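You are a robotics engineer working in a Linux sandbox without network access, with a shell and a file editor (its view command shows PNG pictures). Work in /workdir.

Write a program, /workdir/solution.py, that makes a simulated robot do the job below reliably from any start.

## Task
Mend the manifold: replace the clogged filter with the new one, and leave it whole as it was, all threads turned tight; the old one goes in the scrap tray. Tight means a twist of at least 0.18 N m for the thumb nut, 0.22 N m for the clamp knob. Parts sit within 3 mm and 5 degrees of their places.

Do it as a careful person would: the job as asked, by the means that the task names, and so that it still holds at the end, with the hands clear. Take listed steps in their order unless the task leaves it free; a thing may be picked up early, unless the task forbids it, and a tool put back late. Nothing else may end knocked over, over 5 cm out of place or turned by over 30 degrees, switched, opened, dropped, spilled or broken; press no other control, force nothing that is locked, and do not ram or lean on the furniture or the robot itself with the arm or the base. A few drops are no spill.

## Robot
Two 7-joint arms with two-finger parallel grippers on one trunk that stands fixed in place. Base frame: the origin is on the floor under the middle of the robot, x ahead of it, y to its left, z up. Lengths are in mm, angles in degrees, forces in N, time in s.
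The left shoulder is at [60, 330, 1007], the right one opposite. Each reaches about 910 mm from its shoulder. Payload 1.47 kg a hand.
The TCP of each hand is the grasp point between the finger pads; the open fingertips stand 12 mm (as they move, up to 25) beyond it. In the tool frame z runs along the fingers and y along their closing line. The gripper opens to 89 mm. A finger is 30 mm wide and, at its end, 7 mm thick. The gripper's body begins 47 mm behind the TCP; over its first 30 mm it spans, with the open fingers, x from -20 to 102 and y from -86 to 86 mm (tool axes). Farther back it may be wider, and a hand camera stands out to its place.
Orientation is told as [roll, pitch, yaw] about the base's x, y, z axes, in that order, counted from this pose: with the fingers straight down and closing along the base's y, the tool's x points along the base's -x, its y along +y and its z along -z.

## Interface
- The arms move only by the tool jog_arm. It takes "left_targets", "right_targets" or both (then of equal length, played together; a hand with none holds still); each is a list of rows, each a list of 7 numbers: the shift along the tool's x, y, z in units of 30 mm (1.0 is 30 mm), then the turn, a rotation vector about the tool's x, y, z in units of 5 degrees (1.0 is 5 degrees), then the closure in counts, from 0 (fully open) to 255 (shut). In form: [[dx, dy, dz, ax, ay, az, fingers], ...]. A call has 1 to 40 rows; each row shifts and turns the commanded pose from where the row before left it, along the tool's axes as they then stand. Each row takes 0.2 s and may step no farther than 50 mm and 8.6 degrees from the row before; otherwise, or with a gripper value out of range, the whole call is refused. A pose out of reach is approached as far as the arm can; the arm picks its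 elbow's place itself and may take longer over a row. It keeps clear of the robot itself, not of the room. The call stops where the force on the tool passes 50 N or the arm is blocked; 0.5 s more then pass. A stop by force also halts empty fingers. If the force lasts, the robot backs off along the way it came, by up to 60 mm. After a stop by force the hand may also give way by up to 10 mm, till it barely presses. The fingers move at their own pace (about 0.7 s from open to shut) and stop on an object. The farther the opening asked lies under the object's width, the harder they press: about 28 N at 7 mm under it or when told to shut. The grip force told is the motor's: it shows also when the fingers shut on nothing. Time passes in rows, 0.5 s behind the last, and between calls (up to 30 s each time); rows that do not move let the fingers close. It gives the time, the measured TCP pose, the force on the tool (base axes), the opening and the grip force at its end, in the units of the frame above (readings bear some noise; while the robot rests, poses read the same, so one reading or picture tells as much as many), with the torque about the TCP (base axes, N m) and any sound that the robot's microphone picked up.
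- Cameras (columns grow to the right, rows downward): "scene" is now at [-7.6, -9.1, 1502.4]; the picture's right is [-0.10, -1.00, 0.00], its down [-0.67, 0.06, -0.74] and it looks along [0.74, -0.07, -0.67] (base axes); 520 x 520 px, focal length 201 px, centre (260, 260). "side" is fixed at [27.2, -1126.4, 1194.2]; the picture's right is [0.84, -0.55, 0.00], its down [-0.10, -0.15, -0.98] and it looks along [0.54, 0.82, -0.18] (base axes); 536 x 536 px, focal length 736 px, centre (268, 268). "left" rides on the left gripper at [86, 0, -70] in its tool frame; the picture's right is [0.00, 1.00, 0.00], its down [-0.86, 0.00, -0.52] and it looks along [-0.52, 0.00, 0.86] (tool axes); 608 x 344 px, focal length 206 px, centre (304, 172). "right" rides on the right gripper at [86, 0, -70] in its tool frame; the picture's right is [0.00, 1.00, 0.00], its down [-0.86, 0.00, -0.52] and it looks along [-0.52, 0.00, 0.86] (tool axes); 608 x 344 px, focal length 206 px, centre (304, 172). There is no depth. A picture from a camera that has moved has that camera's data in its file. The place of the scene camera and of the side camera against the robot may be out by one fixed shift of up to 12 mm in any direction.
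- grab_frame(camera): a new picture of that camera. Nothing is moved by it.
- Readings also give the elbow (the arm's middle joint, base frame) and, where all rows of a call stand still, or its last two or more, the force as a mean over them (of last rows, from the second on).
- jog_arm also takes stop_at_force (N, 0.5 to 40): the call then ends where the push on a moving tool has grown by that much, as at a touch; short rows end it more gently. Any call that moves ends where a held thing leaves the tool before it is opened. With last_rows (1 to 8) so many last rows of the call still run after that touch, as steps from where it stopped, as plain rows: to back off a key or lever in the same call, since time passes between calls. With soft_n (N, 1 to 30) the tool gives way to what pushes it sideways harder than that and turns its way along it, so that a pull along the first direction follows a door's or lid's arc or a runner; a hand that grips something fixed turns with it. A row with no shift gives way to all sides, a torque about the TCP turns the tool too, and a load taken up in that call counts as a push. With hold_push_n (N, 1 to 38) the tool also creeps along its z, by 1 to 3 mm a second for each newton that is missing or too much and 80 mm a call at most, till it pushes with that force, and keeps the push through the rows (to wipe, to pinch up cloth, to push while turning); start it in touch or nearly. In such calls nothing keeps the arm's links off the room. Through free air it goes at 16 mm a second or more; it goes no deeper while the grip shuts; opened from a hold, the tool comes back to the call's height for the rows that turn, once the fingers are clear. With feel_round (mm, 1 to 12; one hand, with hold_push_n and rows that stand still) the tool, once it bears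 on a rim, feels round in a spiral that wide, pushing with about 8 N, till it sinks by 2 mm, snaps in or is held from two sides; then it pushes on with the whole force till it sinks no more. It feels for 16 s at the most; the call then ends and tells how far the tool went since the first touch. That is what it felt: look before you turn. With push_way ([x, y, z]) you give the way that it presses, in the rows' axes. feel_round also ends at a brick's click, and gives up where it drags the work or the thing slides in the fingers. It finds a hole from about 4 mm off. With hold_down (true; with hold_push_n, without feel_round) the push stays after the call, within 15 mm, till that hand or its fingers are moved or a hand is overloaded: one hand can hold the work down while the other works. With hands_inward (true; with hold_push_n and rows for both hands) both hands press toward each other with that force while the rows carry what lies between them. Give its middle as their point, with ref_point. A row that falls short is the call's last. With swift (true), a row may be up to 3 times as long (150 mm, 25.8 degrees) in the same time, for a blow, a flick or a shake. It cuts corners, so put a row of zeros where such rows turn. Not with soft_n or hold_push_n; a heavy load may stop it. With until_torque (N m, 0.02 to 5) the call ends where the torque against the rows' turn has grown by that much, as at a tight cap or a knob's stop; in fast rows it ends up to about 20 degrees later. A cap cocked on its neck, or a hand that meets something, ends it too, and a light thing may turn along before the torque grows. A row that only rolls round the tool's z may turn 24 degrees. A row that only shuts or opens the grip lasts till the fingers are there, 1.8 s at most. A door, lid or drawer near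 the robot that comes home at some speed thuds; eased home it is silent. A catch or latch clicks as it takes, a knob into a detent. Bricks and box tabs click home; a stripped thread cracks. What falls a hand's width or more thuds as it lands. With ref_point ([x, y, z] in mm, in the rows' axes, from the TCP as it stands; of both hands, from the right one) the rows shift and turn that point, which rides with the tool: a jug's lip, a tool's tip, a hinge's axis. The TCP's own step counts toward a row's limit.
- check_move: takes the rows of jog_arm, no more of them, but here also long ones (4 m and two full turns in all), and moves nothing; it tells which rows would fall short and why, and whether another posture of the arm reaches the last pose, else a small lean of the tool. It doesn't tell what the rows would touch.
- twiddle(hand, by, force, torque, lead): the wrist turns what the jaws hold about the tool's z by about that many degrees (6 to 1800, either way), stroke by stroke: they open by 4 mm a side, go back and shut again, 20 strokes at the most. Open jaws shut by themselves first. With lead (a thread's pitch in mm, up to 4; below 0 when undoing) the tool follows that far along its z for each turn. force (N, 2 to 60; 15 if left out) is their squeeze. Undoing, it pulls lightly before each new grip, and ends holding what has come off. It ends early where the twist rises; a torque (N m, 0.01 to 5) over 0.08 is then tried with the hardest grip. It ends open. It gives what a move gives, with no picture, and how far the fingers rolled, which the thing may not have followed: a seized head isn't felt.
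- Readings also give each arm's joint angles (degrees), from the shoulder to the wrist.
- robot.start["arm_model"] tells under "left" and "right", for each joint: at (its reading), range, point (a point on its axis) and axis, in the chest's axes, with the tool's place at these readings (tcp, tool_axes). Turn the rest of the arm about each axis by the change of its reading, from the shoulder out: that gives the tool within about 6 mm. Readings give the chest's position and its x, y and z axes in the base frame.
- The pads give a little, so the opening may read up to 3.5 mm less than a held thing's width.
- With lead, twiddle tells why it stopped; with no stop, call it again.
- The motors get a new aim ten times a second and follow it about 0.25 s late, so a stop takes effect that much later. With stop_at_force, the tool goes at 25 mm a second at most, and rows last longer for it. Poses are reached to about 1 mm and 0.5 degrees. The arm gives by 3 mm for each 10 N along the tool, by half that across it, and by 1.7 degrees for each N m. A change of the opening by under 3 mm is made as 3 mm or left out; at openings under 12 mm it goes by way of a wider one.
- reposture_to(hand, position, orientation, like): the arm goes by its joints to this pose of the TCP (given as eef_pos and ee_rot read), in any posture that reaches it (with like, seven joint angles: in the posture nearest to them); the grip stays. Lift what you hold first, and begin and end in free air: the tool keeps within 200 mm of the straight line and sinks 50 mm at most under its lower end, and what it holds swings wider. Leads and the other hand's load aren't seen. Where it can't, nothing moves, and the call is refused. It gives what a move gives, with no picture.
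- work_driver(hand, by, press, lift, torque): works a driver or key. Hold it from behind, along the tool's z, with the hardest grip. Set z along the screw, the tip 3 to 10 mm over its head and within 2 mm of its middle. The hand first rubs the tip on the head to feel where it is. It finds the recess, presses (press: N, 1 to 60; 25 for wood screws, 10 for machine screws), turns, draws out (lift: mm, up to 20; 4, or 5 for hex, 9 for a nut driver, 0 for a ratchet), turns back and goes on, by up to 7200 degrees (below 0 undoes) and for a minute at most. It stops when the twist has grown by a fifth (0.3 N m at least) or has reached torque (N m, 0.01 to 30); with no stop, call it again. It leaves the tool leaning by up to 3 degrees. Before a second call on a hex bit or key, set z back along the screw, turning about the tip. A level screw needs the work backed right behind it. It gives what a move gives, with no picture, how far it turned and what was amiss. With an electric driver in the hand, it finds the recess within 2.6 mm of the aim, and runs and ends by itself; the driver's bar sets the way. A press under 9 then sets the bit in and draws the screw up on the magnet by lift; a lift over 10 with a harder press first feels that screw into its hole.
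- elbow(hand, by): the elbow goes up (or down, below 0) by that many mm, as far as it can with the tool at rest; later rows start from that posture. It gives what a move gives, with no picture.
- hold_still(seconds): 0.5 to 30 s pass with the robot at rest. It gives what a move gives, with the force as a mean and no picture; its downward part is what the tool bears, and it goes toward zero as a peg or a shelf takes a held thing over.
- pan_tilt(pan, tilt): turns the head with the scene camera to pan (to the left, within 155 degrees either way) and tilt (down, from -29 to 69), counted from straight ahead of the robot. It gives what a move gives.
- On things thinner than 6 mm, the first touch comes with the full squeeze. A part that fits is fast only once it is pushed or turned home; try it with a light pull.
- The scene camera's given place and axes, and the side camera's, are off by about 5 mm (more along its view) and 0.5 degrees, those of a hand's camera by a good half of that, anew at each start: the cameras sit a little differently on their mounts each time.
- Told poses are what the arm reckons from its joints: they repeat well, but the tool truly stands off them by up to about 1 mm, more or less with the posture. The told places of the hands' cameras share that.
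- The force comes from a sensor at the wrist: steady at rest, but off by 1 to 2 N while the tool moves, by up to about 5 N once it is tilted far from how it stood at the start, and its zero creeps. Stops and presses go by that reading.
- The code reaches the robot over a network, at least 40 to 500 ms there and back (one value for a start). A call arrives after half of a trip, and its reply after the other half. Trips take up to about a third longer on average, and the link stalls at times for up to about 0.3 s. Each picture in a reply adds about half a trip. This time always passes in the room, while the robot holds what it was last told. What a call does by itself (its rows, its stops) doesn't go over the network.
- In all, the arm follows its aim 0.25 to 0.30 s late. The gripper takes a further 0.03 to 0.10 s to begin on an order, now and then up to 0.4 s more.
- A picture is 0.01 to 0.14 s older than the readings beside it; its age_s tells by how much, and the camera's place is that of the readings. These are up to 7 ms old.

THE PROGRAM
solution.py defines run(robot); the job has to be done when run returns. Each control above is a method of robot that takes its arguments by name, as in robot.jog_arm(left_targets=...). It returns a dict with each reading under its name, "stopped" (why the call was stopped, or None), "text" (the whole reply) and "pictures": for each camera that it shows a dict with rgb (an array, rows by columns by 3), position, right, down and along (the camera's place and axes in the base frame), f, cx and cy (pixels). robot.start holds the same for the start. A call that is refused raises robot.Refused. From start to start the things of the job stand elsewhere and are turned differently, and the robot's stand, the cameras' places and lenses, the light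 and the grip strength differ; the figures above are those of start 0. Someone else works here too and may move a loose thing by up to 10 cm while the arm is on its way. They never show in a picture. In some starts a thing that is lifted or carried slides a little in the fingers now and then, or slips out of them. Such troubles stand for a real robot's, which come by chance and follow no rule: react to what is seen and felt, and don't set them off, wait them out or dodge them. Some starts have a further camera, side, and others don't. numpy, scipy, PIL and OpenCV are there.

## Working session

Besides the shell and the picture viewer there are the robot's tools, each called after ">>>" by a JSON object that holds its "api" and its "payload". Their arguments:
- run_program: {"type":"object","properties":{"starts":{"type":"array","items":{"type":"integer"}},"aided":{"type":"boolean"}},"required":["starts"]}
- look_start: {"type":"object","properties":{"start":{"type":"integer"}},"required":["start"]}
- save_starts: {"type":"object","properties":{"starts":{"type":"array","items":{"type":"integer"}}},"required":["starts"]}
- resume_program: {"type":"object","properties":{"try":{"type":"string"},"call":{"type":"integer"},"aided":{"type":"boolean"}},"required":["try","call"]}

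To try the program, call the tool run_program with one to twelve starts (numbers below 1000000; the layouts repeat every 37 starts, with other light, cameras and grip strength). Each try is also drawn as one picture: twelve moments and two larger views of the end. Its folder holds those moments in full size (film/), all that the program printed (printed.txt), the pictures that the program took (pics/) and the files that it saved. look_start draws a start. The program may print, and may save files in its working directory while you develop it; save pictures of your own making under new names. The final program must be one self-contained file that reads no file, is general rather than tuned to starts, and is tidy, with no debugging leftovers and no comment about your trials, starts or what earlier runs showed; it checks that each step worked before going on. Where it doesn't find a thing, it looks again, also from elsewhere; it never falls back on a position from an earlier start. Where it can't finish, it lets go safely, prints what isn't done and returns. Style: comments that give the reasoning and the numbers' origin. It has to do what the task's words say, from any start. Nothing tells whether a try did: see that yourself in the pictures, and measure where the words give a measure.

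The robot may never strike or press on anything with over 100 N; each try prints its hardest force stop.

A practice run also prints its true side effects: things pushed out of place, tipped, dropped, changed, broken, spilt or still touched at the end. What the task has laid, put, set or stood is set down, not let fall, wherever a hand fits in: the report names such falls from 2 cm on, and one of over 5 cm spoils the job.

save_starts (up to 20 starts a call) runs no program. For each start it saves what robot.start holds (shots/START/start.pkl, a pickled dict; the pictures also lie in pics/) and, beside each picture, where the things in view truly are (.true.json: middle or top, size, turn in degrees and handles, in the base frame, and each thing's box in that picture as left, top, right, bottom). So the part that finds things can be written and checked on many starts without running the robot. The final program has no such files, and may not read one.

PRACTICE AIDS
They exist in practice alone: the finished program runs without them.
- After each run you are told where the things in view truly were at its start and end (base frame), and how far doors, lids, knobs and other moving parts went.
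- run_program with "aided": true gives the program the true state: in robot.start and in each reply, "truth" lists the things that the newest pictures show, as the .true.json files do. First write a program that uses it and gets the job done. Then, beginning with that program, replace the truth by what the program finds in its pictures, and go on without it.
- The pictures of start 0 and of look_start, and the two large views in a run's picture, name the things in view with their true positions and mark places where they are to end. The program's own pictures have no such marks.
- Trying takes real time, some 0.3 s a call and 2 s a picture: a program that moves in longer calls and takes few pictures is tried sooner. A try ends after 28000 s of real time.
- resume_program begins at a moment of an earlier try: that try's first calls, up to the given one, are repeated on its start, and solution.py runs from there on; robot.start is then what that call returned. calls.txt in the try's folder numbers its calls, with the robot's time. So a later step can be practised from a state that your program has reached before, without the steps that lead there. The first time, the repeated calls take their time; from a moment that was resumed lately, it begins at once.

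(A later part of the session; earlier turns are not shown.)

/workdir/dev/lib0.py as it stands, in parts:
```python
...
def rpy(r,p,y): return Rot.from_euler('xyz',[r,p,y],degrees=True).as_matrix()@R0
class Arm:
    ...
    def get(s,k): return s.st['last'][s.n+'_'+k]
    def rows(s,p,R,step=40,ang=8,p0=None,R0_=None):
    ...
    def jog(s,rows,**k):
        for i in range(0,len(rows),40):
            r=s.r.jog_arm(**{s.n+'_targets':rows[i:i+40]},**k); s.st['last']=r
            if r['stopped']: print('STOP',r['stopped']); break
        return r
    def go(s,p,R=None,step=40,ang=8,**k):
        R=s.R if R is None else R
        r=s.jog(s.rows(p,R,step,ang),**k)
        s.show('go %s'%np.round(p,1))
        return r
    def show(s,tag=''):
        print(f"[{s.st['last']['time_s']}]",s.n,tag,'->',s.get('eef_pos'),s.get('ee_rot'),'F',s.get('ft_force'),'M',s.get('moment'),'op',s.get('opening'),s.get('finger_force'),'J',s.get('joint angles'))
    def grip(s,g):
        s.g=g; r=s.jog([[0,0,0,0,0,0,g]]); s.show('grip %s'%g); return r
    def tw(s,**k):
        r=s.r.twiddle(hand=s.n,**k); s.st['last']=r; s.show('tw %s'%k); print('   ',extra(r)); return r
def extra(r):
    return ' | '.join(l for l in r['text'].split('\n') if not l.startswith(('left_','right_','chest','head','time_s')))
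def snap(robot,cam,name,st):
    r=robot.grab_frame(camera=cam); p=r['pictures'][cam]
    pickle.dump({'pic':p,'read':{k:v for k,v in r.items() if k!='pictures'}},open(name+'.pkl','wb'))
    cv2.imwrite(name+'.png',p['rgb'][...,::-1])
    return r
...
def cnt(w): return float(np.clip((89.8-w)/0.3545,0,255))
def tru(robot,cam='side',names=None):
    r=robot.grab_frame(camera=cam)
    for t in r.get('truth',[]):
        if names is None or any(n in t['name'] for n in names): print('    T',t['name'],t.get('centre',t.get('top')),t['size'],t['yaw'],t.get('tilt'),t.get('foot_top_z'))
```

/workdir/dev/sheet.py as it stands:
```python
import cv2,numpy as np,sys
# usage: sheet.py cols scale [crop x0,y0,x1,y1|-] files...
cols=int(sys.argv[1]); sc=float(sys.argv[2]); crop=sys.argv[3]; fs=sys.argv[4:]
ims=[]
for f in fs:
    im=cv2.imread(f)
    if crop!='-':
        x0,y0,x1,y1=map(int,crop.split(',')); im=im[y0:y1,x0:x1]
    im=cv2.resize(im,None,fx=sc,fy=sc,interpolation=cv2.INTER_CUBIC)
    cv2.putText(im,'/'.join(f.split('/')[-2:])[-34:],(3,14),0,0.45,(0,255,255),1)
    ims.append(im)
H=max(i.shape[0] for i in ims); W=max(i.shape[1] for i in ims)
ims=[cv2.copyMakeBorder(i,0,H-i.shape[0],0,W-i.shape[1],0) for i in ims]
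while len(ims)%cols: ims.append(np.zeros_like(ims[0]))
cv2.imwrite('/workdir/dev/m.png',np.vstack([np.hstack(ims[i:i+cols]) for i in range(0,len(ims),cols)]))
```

```bash
cd /workdir; grep -E "^\[|rolled|knob" runs/004_start0/printed.txt | cut -c1-300; cat runs/004_start0/calls.txt; cd runs/004_start0; python3 ../../dev/sheet.py 2 1.5 - a1.png a2.png b0.png b2.png
```

```text
[2.1] left go [ 400  330 1100] -> [400.2, 330.4, 1099.6] [-0.1, -0.1, 0.0] F [0.0, 0.4, 0.0] M [-0.06, 0.01, 0.0] op 88.8 0.1 J [38.5, -31.1, -27.9, 119.9, -13.9, 88.1, -165.4]
[4.6] right go [ 600 -150 1000] -> [600.1, -149.3, 999.4] [0.0, -0.1, -60.0] F [-0.3, 0.2, 0.0] M [-0.03, -0.04, -0.02] op 88.8 0.0 J [64.2, 30.6, -60.7, 86.6, 26.8, 78.6, -118.4]
[6.7] right go [ 690 -100  960] -> [690.0, -100.6, 961.5] [0.0, -0.1, -60.1] F [0.4, -0.1, 0.1] M [0.01, 0.05, 0.02] op 60.1 0.1 J [41.2, 52.5, -47.4, 51.0, 35.7, 88.0, -113.6]
[8.7] right go [ 690 -100  915] -> [689.3, -99.3, 914.3] [0.0, -0.1, -60.0] F [0.0, -0.1, 0.3] M [0.01, 0.0, 0.0] op 60.1 0.1 J [44.8, 53.8, -48.7, 58.9, 37.7, 81.3, -115.8]
[10.4] right go [ 690 -100  915] -> [690.5, -100.4, 915.3] [0.0, -0.1, -60.0] F [0.0, 0.1, 0.3] M [0.01, 0.01, 0.01] op 60.1 0.2 J [44.5, 53.8, -48.7, 58.6, 37.7, 81.5, -115.8]
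[73.2] right tw {'by': -720, 'lead': -1.25, 'force': 30, 'torque': 1.0} -> [690.2, -99.4, 916.4] [-0.4, -0.7, -60.5] F [0.1, 0.1, 0.3] M [0.0, 0.01, 0.01] op 54.9 0.1 J [19.5, 45.4, 1.6, 59.3, -2.0, 75.7, -98.4]
    fingers rolled: -720.0 | strokes: 5
fingers rolled: -720.0
    T clamp knob [690.0, -100.0, 896.0] [38.0, 38.0, 25.0] -91.0 0 [884.0, 909.0]
[138.0] right tw {'by': -720, 'lead': -1.25, 'force': 30, 'torque': 1.0} -> [690.0, -99.7, 920.5] [0.5, -1.0, -59.7] F [-0.2, 0.2, 0.4] M [-0.02, -0.02, 0.01] op 55.2 0.0 J [11.8, 44.8, 15.1, 61.1, -11.9, 74.8, -94.7]
    fingers rolled: -720.0 | strokes: 5
fingers rolled: -720.0
    T clamp knob [690.0, -100.0, 898.0] [38.0, 38.0, 25.0] -91.0 0 [886.0, 911.0]
[205.1] right tw {'by': -720, 'lead': -1.25, 'force': 30, 'torque': 1.0} -> [689.5, -99.0, 924.2] [0.7, -0.8, -58.9] F [0.3, -0.1, 0.0] M [0.03, 0.04, 0.02] op 55.2 0.0 J [9.8, 44.9, 18.7, 61.0, -14.2, 75.3, -94.3]
    fingers rolled: -720.0 | strokes: 5
fingers rolled: -720.0
    T clamp knob [690.0, -100.0, 900.0] [38.0, 38.0, 25.0] -91.0 0 [888.0, 913.0]
1 2.1 s jog_arm
2 4.6 s jog_arm
3 6.7 s jog_arm
4 6.8 s grab_frame
5 8.7 s jog_arm
6 10.4 s jog_arm
7 10.5 s grab_frame
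8 73.2 s twiddle
9 73.3 s grab_frame
10 73.6 s grab_frame
11 138.0 s twiddle
12 138.2 s grab_frame
13 138.4 s grab_frame
14 205.1 s twiddle
15 205.2 s grab_frame
16 205.4 s grab_frame
```

View /workdir/dev/m.png

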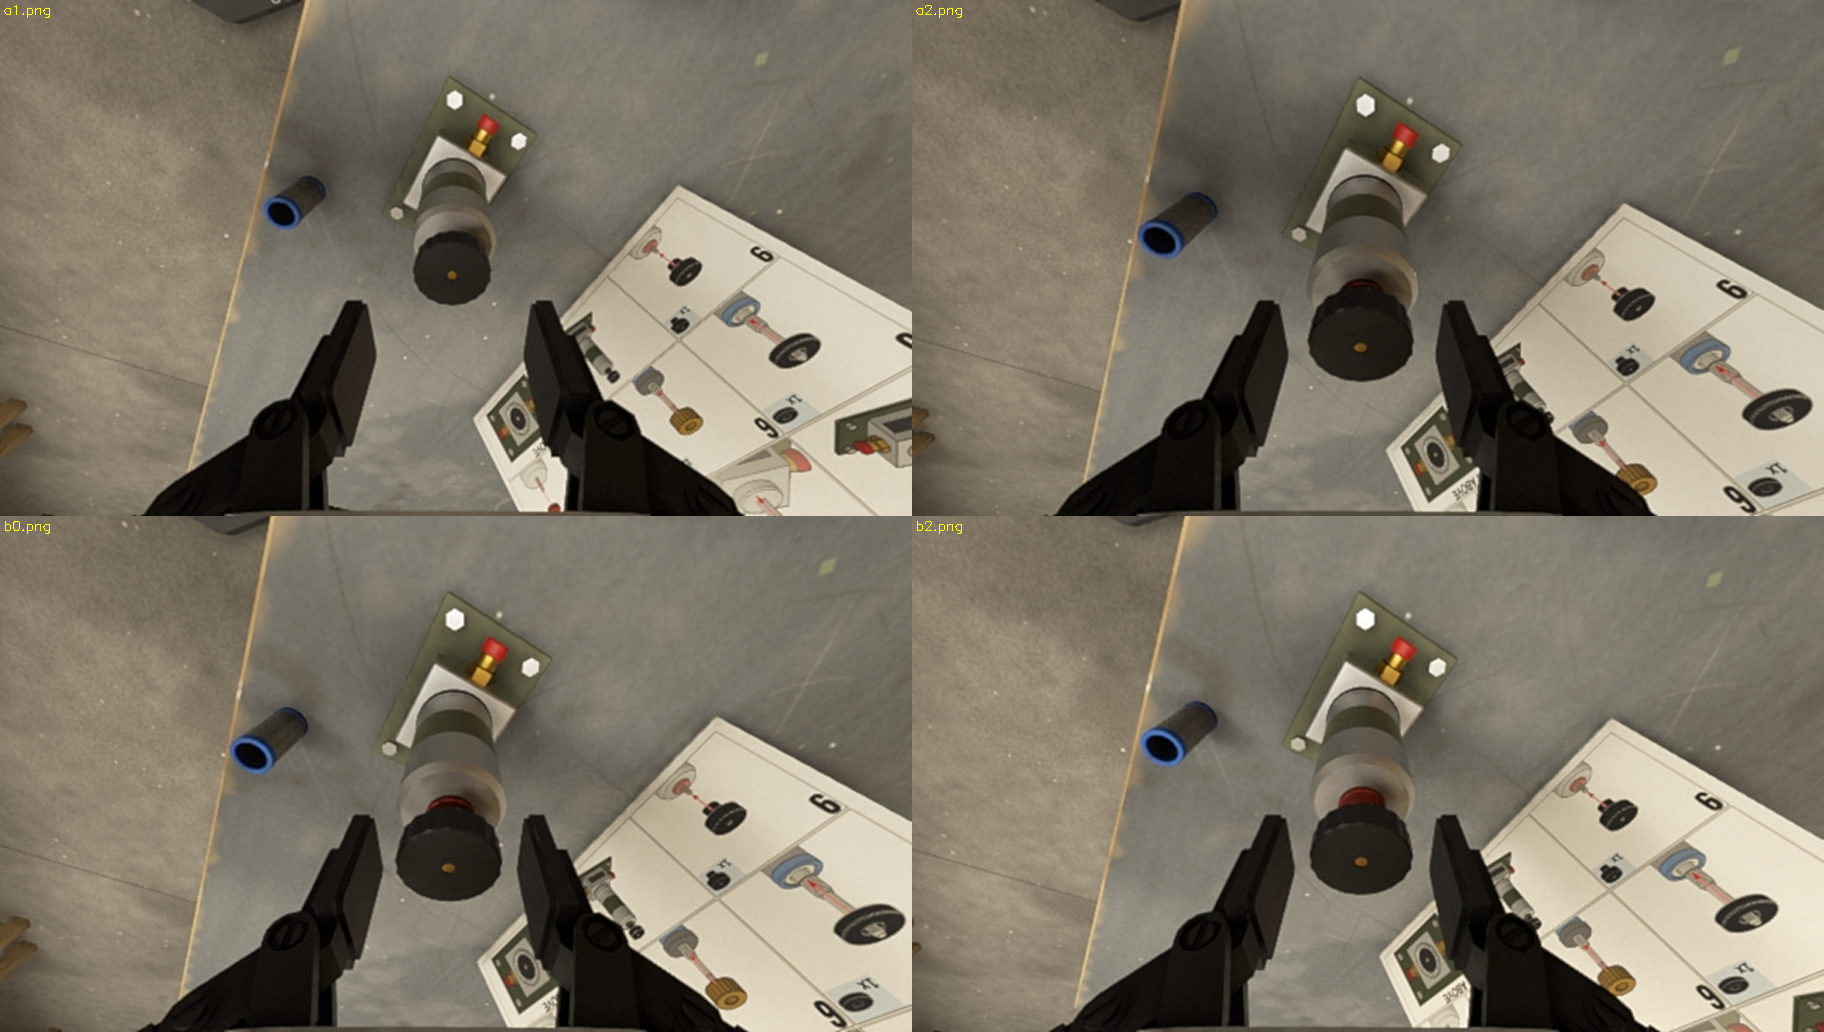

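```bash
cd /workdir; cat > dev/e1.py <<'E'
def run(robot):
    st={'last':robot.start}
    print(robot.start.keys())
    st['last']=robot.hold_still(seconds=0.5)
    R=Arm(robot,'right',st); L=Arm(robot,'left',st)
    R.g=cnt(55)
    for i in range(8):
        r=R.tw(by=-720,lead=-1.0,force=20)
        snap(robot,'right','b%d'%i,st); tru(robot,names=['knob'])
        if R.get('opening')<40: break
E
cat dev/lib0.py dev/e1.py > solution.py
```

```text
(no output)
```

>>> {"api": "resume_program", "payload": {"try": "runs/004_start0", "call": 14, "aided": true}}

```text
start 0: the program ran to its end; ended at 225 s after 4 calls; force stops 0; side effects: mf knob is still touched; picture: runs/005_start0/film.png
truly, at the start (base frame, mm): bowl seal middle [690.0, -100.0, 782.0], turned -90.0 degrees; new filter middle [576.0, -181.0, 770.0], turned -146.0 degrees; filter bowl middle [690.0, -100.0, 831.0], turned -90.0 degrees; fiber washer middle [690.0, -100.0, 880.0], turned -90.0 degrees; clamp knob middle [690.0, -100.0, 894.0], turned -90.0 degrees; scrap top [745.0, 180.0, 744.0], turned -55.0 degrees
truly, at the end (base frame, mm): bowl seal middle [690.0, -100.0, 782.0], turned -90.0 degrees; new filter middle [576.0, -181.0, 770.0], turned -146.0 degrees; filter bowl middle [690.0, -100.0, 831.0], turned -90.0 degrees; fiber washer middle [690.0, -100.0, 880.0], turned -90.0 degrees; clamp knob middle [689.0, -100.0, 905.0], turned 159.0 degrees; scrap top [745.0, 180.0, 744.0], turned -55.0 degrees; leaflet middle [988.0, -203.0, 873.0], turned -86.0 degrees; scrap tray middle [745.0, 180.0, 755.0], turned -55.0 degrees
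dict_keys(['stopped', 'text', 'time_s', 'left_eef_pos', 'left_ee_rot', 'left_ft_force', 'left_mean force', 'left_moment', 'left_opening', 'left_finger_force', 'left_joint angles', 'left_elbow', 'right_eef_pos', 'right_ee_rot', 'right_ft_force', 'right_mean force', 'right_moment', 'right_opening', 'right_finger_force', 'right_joint angles', 'right_elbow', 'chest position', 'chest axes', 'head pan, tilt', 'fingers rolled', 'strokes', 'truth', 'pictures', 'arm_model'])
[224.6] right tw {'by': -720, 'lead': -1.0, 'force': 20} -> [688.9, -99.0, 930.2] [-0.3, -1.0, 11.1] F [0.1, 0.1, 0.1] M [-0.01, 0.01, 0.0] op 37.2 27.9 J [3.5, 46.7, 30.6, 60.1, -22.9, 77.5, -160.6]
    fingers rolled: -250.0 | strokes: 2 | stopped: it has come off its thread and is still held
    T clamp knob [689.0, -100.0, 905.0] [38.0, 38.0, 25.0] 159.0 2 [892.0, 919.0]
```

```bash
cd /workdir; python3 - <<'E'
s=open('dev/lib0.py').read()
s=s.replace("""        r=s.jog(s.rows(p,R,step,ang),**k)
""","""        r=s.jog(s.rows(p,R,step,ang)+[[0,0,0,0,0,0,s.g]]*2,**k)
""")
s=s.replace("""        s.show('go %s'%np.round(p,1))
""","""        s.show('go %s'%np.round(p,1))
        if extra(r): print('     ',extra(r))
""")
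open('dev/lib0.py','w').write(s)
E
cat > dev/e1.py <<'E'
def run(robot):
    st={'last':robot.hold_still(seconds=0.5)}
    R=Arm(robot,'right',st); L=Arm(robot,'left',st)
    R.g=cnt(30)
    snap(robot,'right','k0',st)
    R.go([689,-99,955],step=10); snap(robot,'right','k1',st); tru(robot,names=['knob','wash'])
    R.go([600,-300,955],rpy(0,0,-60)); snap(robot,'right','k2',st); tru(robot,names=['knob'])
    R.go([600,-300,790],rpy(0,0,-60)); 
    R.go([600,-300,765],step=3,stop_at_force=4); tru(robot,names=['knob'])
    R.grip(cnt(55)); snap(robot,'right','k3',st); tru(robot,names=['knob'])
    R.go([600,-300,820],rpy(0,0,-60));snap(robot,'right','k4',st); tru(robot,names=['knob'])
    R.go([600,-300,930],rpy(0,0,-60));
    R.g=cnt(36)
    R.go([690,-100,930],rpy(0,0,-60));snap(robot,'right','w0',st)
    R.go([690,-100,910],rpy(0,0,-60));snap(robot,'right','w1',st)
    R.go([690,-100,895],step=2,stop_at_force=3); snap(robot,'right','w2',st)
    R.go(R.p+[0,0,1.5]); R.grip(cnt(15)); snap(robot,'right','w3',st); tru(robot,names=['wash'])
    R.go(R.p+[0,0,25],step=5); snap(robot,'right','w4',st); tru(robot,names=['wash'])
    R.go([550,-300,930]); 
    R.go([540,-300,780]); snap(robot,'right','w5',st); tru(robot,names=['wash'])
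    R.go([540,-300,755],step=2,stop_at_force=3); tru(robot,names=['wash'])
    R.grip(cnt(36)); snap(robot,'right','w6',st); tru(robot,names=['wash'])
    R.go([540,-300,800]);snap(robot,'right','w7',st)
    R.g=cnt(75)
    R.go([540,-300,930]);
    R.go([690,-100,930],rpy(0,0,-60));snap(robot,'right','b0',st)
    R.go([690,-100,868],rpy(0,0,-60),step=10,stop_at_force=5);snap(robot,'right','b1',st)
    R.grip(cnt(44)); snap(robot,'right','b2',st); tru(robot,names=['bowl'])
    R.go([690,-100,900],step=5,stop_at_force=15); tru(robot)
    R.go([690,-100,990],step=10,stop_at_force=10); snap(robot,'right','b3',st); tru(robot)
    R.go([640,-380,990],rpy(0,0,-60)); snap(robot,'right','b4',st); tru(robot)
    R.go([640,-380,840]); 
    R.go([640,-380,810],step=3,stop_at_force=4); tru(robot,names=['bowl'])
    R.grip(cnt(75)); R.go([640,-380,880]);snap(robot,'right','b5',st)
    R.go([640,-380,940]);
    R.go([690,-100,940],rpy(0,0,-60));snap(robot,'right','n0',st); tru(robot)
    R.go([690,-100,900],rpy(0,0,-60));snap(robot,'right','n1',st); 
    R.go([690,-160,900],rpy(0,0,-60));
    R.go([660,-160,850],rpy(0,-30,0));snap(robot,'right','n2',st); 
    R.go([660,-160,940],rpy(0,0,-60));
    R.go([690,-100,940],rpy(0,0,-60))
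E
cat dev/lib0.py dev/e1.py > solution.py; cat runs/005_start0/calls.txt
```

```text
1 2.1 s jog_arm
2 4.6 s jog_arm
3 6.7 s jog_arm
4 6.8 s grab_frame
5 8.7 s jog_arm
6 10.4 s jog_arm
7 10.5 s grab_frame
8 73.2 s twiddle
9 73.3 s grab_frame
10 73.6 s grab_frame
11 138.0 s twiddle
12 138.2 s grab_frame
13 138.4 s grab_frame
14 205.1 s twiddle
15 206.2 s hold_still
16 224.6 s twiddle
17 224.7 s grab_frame
18 224.9 s grab_frame
```

>>> {"api": "resume_program", "payload": {"try": "runs/005_start0", "call": 16, "aided": true}}

```text
start 0: the program ran to its end; ended at 307 s after 75 calls; force stops 0; side effects: none; picture: runs/006_start0/film.png
truly, at the start (base frame, mm): bowl seal middle [690.0, -100.0, 782.0], turned -90.0 degrees; new filter middle [576.0, -181.0, 770.0], turned -146.0 degrees; filter bowl middle [690.0, -100.0, 831.0], turned -90.0 degrees; fiber washer middle [690.0, -100.0, 880.0], turned -90.0 degrees; clamp knob middle [690.0, -100.0, 894.0], turned -90.0 degrees; scrap top [745.0, 180.0, 744.0], turned -55.0 degrees
truly, at the end (base frame, mm): bowl seal middle [690.0, -100.0, 782.0], turned -90.0 degrees; new filter middle [576.0, -181.0, 770.0], turned -146.0 degrees; end disc middle [690.0, -100.0, 851.0], turned -90.0 degrees; filter bowl middle [640.0, -380.0, 787.0], turned -90.0 degrees; fiber washer middle [540.0, -301.0, 742.0], turned -90.0 degrees; thumb nut middle [690.0, -100.0, 859.0], turned -90.0 degrees; clamp knob middle [600.0, -300.0, 752.0], turned 88.0 degrees; clogged filter middle [690.0, -100.0, 818.0], turned -90.0 degrees; scrap top [745.0, 180.0, 744.0], turned -55.0 degrees; leaflet middle [988.0, -203.0, 873.0], turned -86.0 degrees; scrap tray middle [745.0, 180.0, 755.0],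 turned -55.0 degrees
 op 74.0 0.1 J [-20.6, 24.1, 19.0, 90.9, -7.9, 66.6, -119.7]
      right joints allow a turn about the tool's z of: [310.0, -60.0]
[296.2] right go [ 690 -100  940] -> [689.8, -100.0, 938.7] [0.1, 0.0, -60.1] F [0.0, 0.2, 0.0] M [-0.01, 0.0, 0.02] op 74.0 0.1 J [8.7, 46.2, 21.3, 56.8, -15.5, 79.3, -93.1]
      right joints allow a turn about the tool's z of: [280.0, -90.0]
    T bowl seal [690.0, -100.0, 782.0] [54.0, 54.0, 4.0] -90.0 0 [780.0, 784.0]
    T new filter [576.0, -181.0, 770.0] [28.0, 28.0, 60.0] -146.0 0 [740.0, 800.0]
    T end disc [690.0, -100.0, 851.0] [32.0, 32.0, 6.0] -90.0 0 [848.0, 854.0]
    T filter bowl [640.0, -380.0, 787.0] [51.0, 51.0, 94.0] -90.0 0 [740.0, 834.0]
    T fiber washer [540.0, -301.0, 742.0] [22.0, 22.0, 4.0] -90.0 0 [740.0, 744.0]
    T thumb nut [690.0, -100.0, 859.0] [26.0, 26.0, 11.0] -90.0 0 [854.0, 865.0]
    T clamp knob [600.0, -300.0, 752.0] [38.0, 38.0, 25.0] 88.0 0 [740.0, 765.0]
    T clogged filter [690.0, -100.0, 818.0] [28.0, 28.0, 60.0] -90.0 0 [788.0, 848.0]
    T scrap [745.0, 180.0, 744.0] [144.0, 104.0] -55.0 None None
    T leaflet [988.0, -203.0, 873.0] [420.0, 193.0, 265.0] -86.0 0 [740.0, 1005.0]
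    T scrap tray [745.0, 180.0, 755.0] [150.0, 110.0, 30.0] -55.0 0 [740.0, 770.0]
[297.9] right go [ 690 -100  900] -> [690.0, -100.4, 899.7] [-0.1, -0.2, -59.9] F [0.1, 0.2, 0.0] M [-0.04, 0.0, 0.01] op 74.0 0.0 J [8.1, 46.9, 21.1, 62.0, -16.1, 73.8, -92.6]
      right joints allow a turn about the tool's z of: [290.0, -90.0]
[299.6] right go [ 690 -160  900] -> [690.4, -159.9, 900.7] [-0.1, -0.2, -59.9] F [0.2, 0.0, 0.1] M [0.02, 0.02, 0.02] op 74.0 0.0 J [1.6, 42.0, 21.1, 70.2, -15.0, 70.4, -97.3]
      right joints allow a turn about the tool's z of: [290.0, -90.0]
[302.5] right go [ 660 -160  850] -> [660.3, -159.4, 849.3] [0.4, -30.0, -0.1] F [0.1, 0.0, 1.1] M [-0.02, 0.09, 0.03] op 74.0 0.0 J [-2.3, 26.1, 17.9, 114.0, -51.2, 17.2, -121.8]
      right joints allow a turn about the tool's z of: [360.0, -60.0]
[305.6] right go [ 660 -160  940] -> [660.4, -159.5, 940.0] [-0.3, 0.0, -60.1] F [0.1, 0.0, 0.2] M [0.01, 0.01, 0.02] op 74.0 0.0 J [0.0, 33.9, 22.5, 77.0, -13.0, 71.9, -96.8]
      right joints allow a turn about the tool's z of: [290.0, -90.0]
[307.1] right go [ 690 -100  940] -> [689.7, -100.6, 940.4] [0.2, -0.1, -60.1] F [0.4, 0.1, 0.3] M [-0.01, 0.04, 0.02] op 74.0 0.0 J [8.5, 45.8, 21.6, 57.3, -15.7, 79.1, -93.0]
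      right joints allow a turn about the tool's z of: [280.0, -90.0]
```

```bash
cd /workdir; cut -c1-230 runs/006_start0/printed.txt | grep -v -E "scrap|leaflet|new filter|seal"
```

```text
[227.7] right go [689 -99 955] -> [689.3, -98.5, 955.6] [-0.3, -0.9, 11.1] F [0.2, 0.2, -0.1] M [-0.04, 0.03, 0.01] op 37.2 28.3 J [4.7, 46.8, 30.6, 55.4, -22.6, 81.8, -161.3]
      right joints allow a turn about the tool's z of: [360.0, -20.0]
    T fiber washer [690.0, -100.0, 880.0] [22.0, 22.0, 4.0] -90.0 0 [878.0, 882.0]
    T clamp knob [690.0, -99.0, 931.0] [38.0, 38.0, 25.0] 159.0 2 [918.0, 944.0]
[231.0] right go [ 600 -300  955] -> [600.4, -300.3, 955.2] [-0.1, -0.2, -59.7] F [-0.1, 0.1, 0.0] M [-0.01, -0.02, 0.01] op 37.2 28.2 J [-15.3, 15.0, 20.7, 101.1, -6.0, 65.0, -113.0]
      right joints allow a turn about the tool's z of: [290.0, -60.0]
    T clamp knob [600.0, -301.0, 930.0] [38.0, 38.0, 25.0] 88.0 1 [917.0, 943.0]
[233.6] right go [ 600 -300  790] -> [599.7, -299.8, 790.1] [0.2, 0.2, -60.1] F [0.1, 0.2, 0.1] M [-0.02, 0.03, 0.0] op 37.2 28.0 J [-13.4, 28.4, 17.7, 111.5, -12.1, 41.8, -108.5]
      right joints allow a turn about the tool's z of: [330.0, -90.0]
STOP stopped in row 7 (right hand): the force on the tool changed by as much as was asked; the commanded pose now lies on the row's line, as far along as the tool got
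[235.6] right go [ 600 -300  765] -> [600.2, -299.4, 777.6] [0.2, 0.2, -60.1] F [0.4, 0.0, 0.3] M [0.0, 0.02, 0.0] op 37.2 27.8 J [-13.1, 30.0, 17.3, 111.5, -12.8, 40.3, -108.0]
      right joints allow a turn about the tool's z of: [330.0, -90.0] | stopped in row 7 (right hand): the force on the tool changed by as much as was asked; the commanded pose now lies on the row's line, as far along as the tool 
    T clamp knob [600.0, -300.0, 753.0] [38.0, 38.0, 25.0] 88.0 1 [740.0, 765.0]
[236.9] right grip 98.16643159379407 -> [600.2, -299.4, 777.5] [0.2, 0.2, -60.1] F [0.2, 0.0, 0.4] M [-0.01, 0.02, 0.0] op 54.3 0.0 J [-13.1, 30.0, 17.3, 111.5, -12.8, 40.3, -108.0]
    T clamp knob [600.0, -300.0, 752.0] [38.0, 38.0, 25.0] 88.0 0 [740.0, 765.0]
[238.9] right go [ 600 -300  820] -> [599.9, -299.9, 819.8] [-0.1, -0.2, -60.1] F [0.1, 0.1, 0.4] M [-0.02, 0.01, 0.01] op 54.3 0.0 J [-13.8, 25.2, 18.5, 110.7, -11.2, 45.8, -109.0]
      right joints allow a turn about the tool's z of: [330.0, -90.0]
    T clamp knob [600.0, -300.0, 752.0] [38.0, 38.0, 25.0] 88.0 0 [740.0, 765.0]
[241.0] right go [ 600 -300  930] -> [599.7, -299.9, 930.0] [0.1, 0.3, -60.0] F [-0.1, -0.2, 0.1] M [0.02, -0.02, 0.01] op 54.3 0.0 J [-15.5, 16.2, 20.7, 103.8, -6.2, 61.2, -112.6]
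      right joints allow a turn about the tool's z of: [300.0, -90.0]
[243.3] right go [ 690 -100  930] -> [690.5, -100.5, 929.3] [-0.2, 0.1, -60.0] F [0.0, 0.1, 0.3] M [-0.01, -0.01, 0.01] op 36.4 0.0 J [8.7, 46.8, 21.2, 57.3, -15.5, 78.6, -93.3]
      right joints allow a turn about the tool's z of: [290.0, -90.0]
[244.8] right go [ 690 -100  910] -> [690.4, -100.1, 909.4] [0.2, -0.2, -60.0] F [0.2, 0.1, 0.2] M [-0.02, 0.04, 0.01] op 36.4 0.1 J [8.2, 46.3, 21.1, 61.4, -15.9, 74.6, -92.7]
      right joints allow a turn about the tool's z of: [290.0, -90.0]
STOP stopped in row 7 (right hand): the force on the tool changed by as much as was asked; the commanded pose now lies on the row's line, as far along as the tool got
[247.1] right go [ 690 -100  895] -> [690.4, -99.8, 902.1] [0.2, -0.2, -60.0] F [0.1, 0.1, 0.8] M [-0.02, 0.05, 0.0] op 36.4 0.6 J [8.1, 46.7, 21.0, 62.1, -16.0, 73.6, -92.6]
      right joints allow a turn about the tool's z of: [290.0, -90.0] | stopped in row 7 (right hand): the force on the tool changed by as much as was asked; the commanded pose now lies on the row's line, as far along as the tool 
[248.6] right go [690.4 -99.8 903.6] -> [690.4, -99.9, 903.6] [0.3, -0.2, -60.0] F [0.2, 0.1, 0.2] M [-0.02, 0.03, 0.01] op 36.4 0.1 J [8.1, 46.5, 21.0, 62.2, -15.9, 73.7, -92.6]
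      right joints allow a turn about the tool's z of: [290.0, -90.0]
[249.7] right grip 211.00141043723553 -> [690.4, -99.9, 903.4] [0.2, -0.2, -60.0] F [0.1, 0.2, 0.5] M [-0.03, 0.01, 0.01] op 22.0 21.2 J [8.1, 46.5, 21.0, 62.2, -15.9, 73.7, -92.6]
    T fiber washer [690.0, -100.0, 880.0] [22.0, 22.0, 4.0] -90.0 0 [878.0, 882.0]
[252.2] right go [690.4 -99.9 928.4] -> [690.2, -100.4, 928.7] [0.2, -0.2, -60.0] F [0.0, 0.1, 0.0] M [-0.01, 0.01, 0.01] op 22.0 21.8 J [8.5, 46.0, 21.1, 58.8, -15.6, 77.4, -93.0]
      right joints allow a turn about the tool's z of: [290.0, -90.0]
    T fiber washer [690.0, -100.0, 905.0] [22.0, 22.0, 4.0] -90.0 0 [903.0, 907.0]
[255.2] right go [ 550 -300  930] -> [549.8, -299.5, 930.5] [-0.1, -0.3, -59.9] F [0.2, 0.2, 0.3] M [-0.01, 0.02, 0.01] op 22.0 21.9 J [-16.5, 6.5, 20.9, 115.9, -3.1, 58.1, -114.2]
      right joints allow a turn about the tool's z of: [290.0, -60.0]
[257.0] right go [ 540 -300  780] -> [540.9, -299.7, 780.2] [-0.1, -0.2, -59.9] F [0.2, 0.0, 0.2] M [0.0, 0.03, 0.01] op 22.0 22.0 J [-14.2, 20.6, 17.8, 125.7, -11.2, 35.1, -108.3]
      right joints allow a turn about the tool's z of: [330.0, -100.0]
    T fiber washer [541.0, -300.0, 757.0] [22.0, 22.0, 4.0] -90.0 0 [755.0, 759.0]
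STOP stopped in row 10 (right hand): the force on the tool changed by as much as was asked; the commanded pose now lies on the row's line, as far along as the tool got
[260.1] right go [ 540 -300  755] -> [540.7, -300.6, 765.6] [-0.1, -0.3, -59.9] F [0.1, 0.1, 0.7] M [-0.02, 0.0, 0.02] op 22.0 22.1 J [-13.8, 22.6, 17.1, 125.8, -12.4, 33.1, -107.5]
      right joints allow a turn about the tool's z of: [330.0, -100.0] | stopped in row 10 (right hand): the force on the tool changed by as much as was asked; the commanded pose now lies on the row's line, as far along as the too
    T fiber washer [540.0, -301.0, 742.0] [22.0, 22.0, 4.0] -90.0 0 [740.0, 744.0]
[261.4] right grip 151.76304654442876 -> [539.9, -300.5, 765.8] [-0.1, -0.3, -59.9] F [0.3, 0.2, 0.3] M [-0.03, 0.04, 0.01] op 36.0 0.1 J [-13.8, 22.5, 17.1, 126.0, -12.4, 33.0, -107.5]
    T fiber washer [540.0, -301.0, 742.0] [22.0, 22.0, 4.0] -90.0 0 [740.0, 744.0]
[263.1] right go [ 540 -300  800] -> [539.9, -299.9, 799.5] [-0.1, -0.3, -59.9] F [0.4, 0.0, 0.3] M [0.0, 0.07, 0.0] op 36.0 0.1 J [-15.0, 17.9, 18.8, 125.6, -9.8, 37.7, -109.3]
      right joints allow a turn about the tool's z of: [330.0, -100.0]
[265.3] right go [ 540 -300  930] -> [540.0, -299.9, 930.4] [-0.1, -0.3, -59.9] F [0.4, 0.2, 0.4] M [-0.01, 0.06, 0.01] op 74.0 0.0 J [-16.7, 4.6, 20.9, 118.1, -2.3, 57.6, -114.7]
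      right joints allow a turn about the tool's z of: [290.0, -60.0]
[267.7] right go [ 690 -100  930] -> [690.2, -100.5, 929.9] [0.2, 0.1, -59.9] F [0.3, -0.1, 0.1] M [0.01, 0.04, 0.02] op 74.0 0.1 J [8.1, 46.3, 22.0, 58.2, -16.0, 78.0, -93.0]
      right joints allow a turn about the tool's z of: [290.0, -90.0]
[271.5] right go [ 690 -100  868] -> [689.6, -99.3, 868.4] [0.2, 0.1, -59.9] F [0.1, 0.1, 0.4] M [-0.02, 0.0, 0.01] op 74.0 0.1 J [7.2, 48.0, 21.5, 65.7, -16.8, 69.1, -91.9]
      right joints allow a turn about the tool's z of: [290.0, -90.0]
[273.6] right grip 129.19605077574047 -> [689.8, -99.8, 869.0] [-0.1, -0.3, -60.0] F [0.1, -0.1, 0.3] M [0.01, 0.0, 0.02] op 50.4 24.5 J [7.5, 48.1, 21.3, 65.2, -17.1, 69.6, -91.8]
    T filter bowl [690.0, -100.0, 831.0] [51.0, 51.0, 94.0] -90.0 0 [784.0, 878.0]
[276.5] right go [ 690 -100  900] -> [690.1, -100.4, 899.2] [-0.1, -0.3, -60.0] F [0.2, -0.1, -1.1] M [0.03, 0.02, 0.02] op 50.4 24.9 J [7.8, 46.9, 21.6, 62.2, -16.6, 73.7, -92.3]
      right joints allow a turn about the tool's z of: [290.0, -90.0]
    T filter bowl [690.0, -101.0, 861.0] [51.0, 51.0, 94.0] -90.0 0 [814.0, 908.0]
    T fiber washer [540.0, -301.0, 742.0] [22.0, 22.0, 4.0] -90.0 0 [740.0, 744.0]
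    T clamp knob [600.0, -300.0, 752.0] [38.0, 38.0, 25.0] 88.0 0 [740.0, 765.0]
    T clogged filter [690.0, -100.0, 818.0] [28.0, 28.0, 60.0] -90.0 0 [788.0, 848.0]
[281.4] right go [ 690 -100  990] -> [690.4, -99.5, 990.2] [-0.1, -0.3, -60.0] F [0.4, 0.0, -1.4] M [0.01, 0.04, 0.02] op 50.4 24.4 J [11.4, 48.7, 21.2, 43.5, -16.1, 89.9, -94.2]
      right joints allow a turn about the tool's z of: [280.0, -80.0]
    T end disc [690.0, -100.0, 851.0] [32.0, 32.0, 6.0] -90.0 0 [848.0, 854.0]
    T filter bowl [690.0, -100.0, 952.0] [51.0, 51.0, 94.0] -90.0 0 [905.0, 999.0]
    T fiber washer [540.0, -301.0, 742.0] [22.0, 22.0, 4.0] -90.0 0 [740.0, 744.0]
    T thumb nut [690.0, -100.0, 859.0] [26.0, 26.0, 11.0] -90.0 0 [854.0, 865.0]
    T clamp knob [600.0, -300.0, 752.0] [38.0, 38.0, 25.0] 88.0 0 [740.0, 765.0]
    T clogged filter [690.0, -100.0, 818.0] [28.0, 28.0, 60.0] -90.0 0 [788.0, 848.0]
[284.5] right go [ 640 -380  990] -> [639.0, -380.5, 989.0] [-0.1, 0.0, -60.2] F [0.0, 0.0, -1.2] M [0.0, 0.0, 0.02] op 50.4 24.4 J [-20.3, 22.2, 19.3, 85.6, -7.5, 73.6, -120.0]
      right joints allow a turn about the tool's z of: [310.0, -60.0]
    T end disc [690.0, -100.0, 851.0] [32.0, 32.0, 6.0] -90.0 0 [848.0, 854.0]
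    T filter bowl [638.0, -381.0, 951.0] [51.0, 51.0, 94.0] -90.0 0 [904.0, 999.0]
    T fiber washer [540.0, -301.0, 742.0] [22.0, 22.0, 4.0] -90.0 0 [740.0, 744.0]
    T thumb nut [690.0, -100.0, 859.0] [26.0, 26.0, 11.0] -90.0 0 [854.0, 865.0]
    T clamp knob [600.0, -300.0, 752.0] [38.0, 38.0, 25.0] 88.0 0 [740.0, 765.0]
    T clogged filter [690.0, -100.0, 818.0] [28.0, 28.0, 60.0] -90.0 0 [788.0, 848.0]
[286.8] right go [ 640 -380  840] -> [639.9, -379.3, 840.5] [0.0, 0.0, -60.2] F [0.2, 0.1, -1.3] M [0.0, 0.02, 0.02] op 50.4 24.4 J [-19.7, 30.3, 17.4, 98.6, -10.9, 52.7, -117.6]
      right joints allow a turn about the tool's z of: [330.0, -80.0]
STOP stopped in row 8 (right hand): the force on the tool changed by as much as was asked; the commanded pose now lies on the row's line, as far along as the tool got
[289.0] right go [ 640 -380  810] -> [640.5, -379.6, 825.0] [0.0, -0.1, -60.2] F [0.4, 0.4, 0.2] M [-0.07, -0.04, 0.02] op 50.4 24.4 J [-19.4, 31.7, 17.1, 99.2, -11.5, 50.7, -117.2]
      right joints allow a turn about the tool's z of: [330.0, -80.0] | stopped in row 8 (right hand): the force on the tool changed by as much as was asked; the commanded pose now lies on the row's line, as far along as the tool 
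    T filter bowl [640.0, -380.0, 787.0] [51.0, 51.0, 94.0] -90.0 0 [740.0, 834.0]
[290.3] right grip 41.748942172073335 -> [640.5, -379.6, 825.1] [0.0, -0.1, -60.2] F [0.2, 0.2, 0.5] M [-0.01, 0.02, 0.02] op 74.0 0.0 J [-19.4, 31.7, 17.1, 99.3, -11.6, 50.7, -117.2]
[291.8] right go [ 640 -380  880] -> [639.8, -380.3, 880.0] [0.0, 0.5, -60.2] F [0.2, 0.2, 0.2] M [-0.02, 0.02, 0.02] op 74.0 0.1 J [-20.4, 27.4, 18.3, 96.2, -9.3, 58.2, -118.9]
      right joints allow a turn about the tool's z of: [330.0, -60.0]
[293.5] right go [ 640 -380  940] -> [639.8, -379.6, 940.3] [0.0, 0.5, -60.2] F [0.2, 0.3, 0.1] M [-0.04, 0.02, 0.01] op 74.0 0.1 J [-20.6, 24.1, 19.0, 90.9, -7.9, 66.6, -119.7]
      right joints allow a turn about the tool's z of: [310.0, -60.0]
[296.2] right go [ 690 -100  940] -> [689.8, -100.0, 938.7] [0.1, 0.0, -60.1] F [0.0, 0.2, 0.0] M [-0.01, 0.0, 0.02] op 74.0 0.1 J [8.7, 46.2, 21.3, 56.8, -15.5, 79.3, -93.1]
      right joints allow a turn about the tool's z of: [280.0, -90.0]
    T end disc [690.0, -100.0, 851.0] [32.0, 32.0, 6.0] -90.0 0 [848.0, 854.0]
    T filter bowl [640.0, -380.0, 787.0] [51.0, 51.0, 94.0] -90.0 0 [740.0, 834.0]
    T fiber washer [540.0, -301.0, 742.0] [22.0, 22.0, 4.0] -90.0 0 [740.0, 744.0]
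    T thumb nut [690.0, -100.0, 859.0] [26.0, 26.0, 11.0] -90.0 0 [854.0, 865.0]
    T clamp knob [600.0, -300.0, 752.0] [38.0, 38.0, 25.0] 88.0 0 [740.0, 765.0]
    T clogged filter [690.0, -100.0, 818.0] [28.0, 28.0, 60.0] -90.0 0 [788.0, 848.0]
[297.9] right go [ 690 -100  900] -> [690.0, -100.4, 899.7] [-0.1, -0.2, -59.9] F [0.1, 0.2, 0.0] M [-0.04, 0.0, 0.01] op 74.0 0.0 J [8.1, 46.9, 21.1, 62.0, -16.1, 73.8, -92.6]
      right joints allow a turn about the tool's z of: [290.0, -90.0]
[299.6] right go [ 690 -160  900] -> [690.4, -159.9, 900.7] [-0.1, -0.2, -59.9] F [0.2, 0.0, 0.1] M [0.02, 0.02, 0.02] op 74.0 0.0 J [1.6, 42.0, 21.1, 70.2, -15.0, 70.4, -97.3]
      right joints allow a turn about the tool's z of: [290.0, -90.0]
[302.5] right go [ 660 -160  850] -> [660.3, -159.4, 849.3] [0.4, -30.0, -0.1] F [0.1, 0.0, 1.1] M [-0.02, 0.09, 0.03] op 74.0 0.0 J [-2.3, 26.1, 17.9, 114.0, -51.2, 17.2, -121.8]
      right joints allow a turn about the tool's z of: [360.0, -60.0]
[305.6] right go [ 660 -160  940] -> [660.4, -159.5, 940.0] [-0.3, 0.0, -60.1] F [0.1, 0.0, 0.2] M [0.01, 0.01, 0.02] op 74.0 0.0 J [0.0, 33.9, 22.5, 77.0, -13.0, 71.9, -96.8]
      right joints allow a turn about the tool's z of: [290.0, -90.0]
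[307.1] right go [ 690 -100  940] -> [689.7, -100.6, 940.4] [0.2, -0.1, -60.1] F [0.4, 0.1, 0.3] M [-0.01, 0.04, 0.02] op 74.0 0.0 J [8.5, 45.8, 21.6, 57.3, -15.7, 79.1, -93.0]
      right joints allow a turn about the tool's z of: [280.0, -90.0]
```

```bash
cd /workdir/runs/006_start0; python3 ../../dev/sheet.py 4 2 184,90,424,330 k1.png k3.png k4.png w0.png w1.png w3.png w4.png w6.png w7.png b0.png b2.png b3.png b5.png n0.png n1.png n2.png
```

```text
(no output)
```

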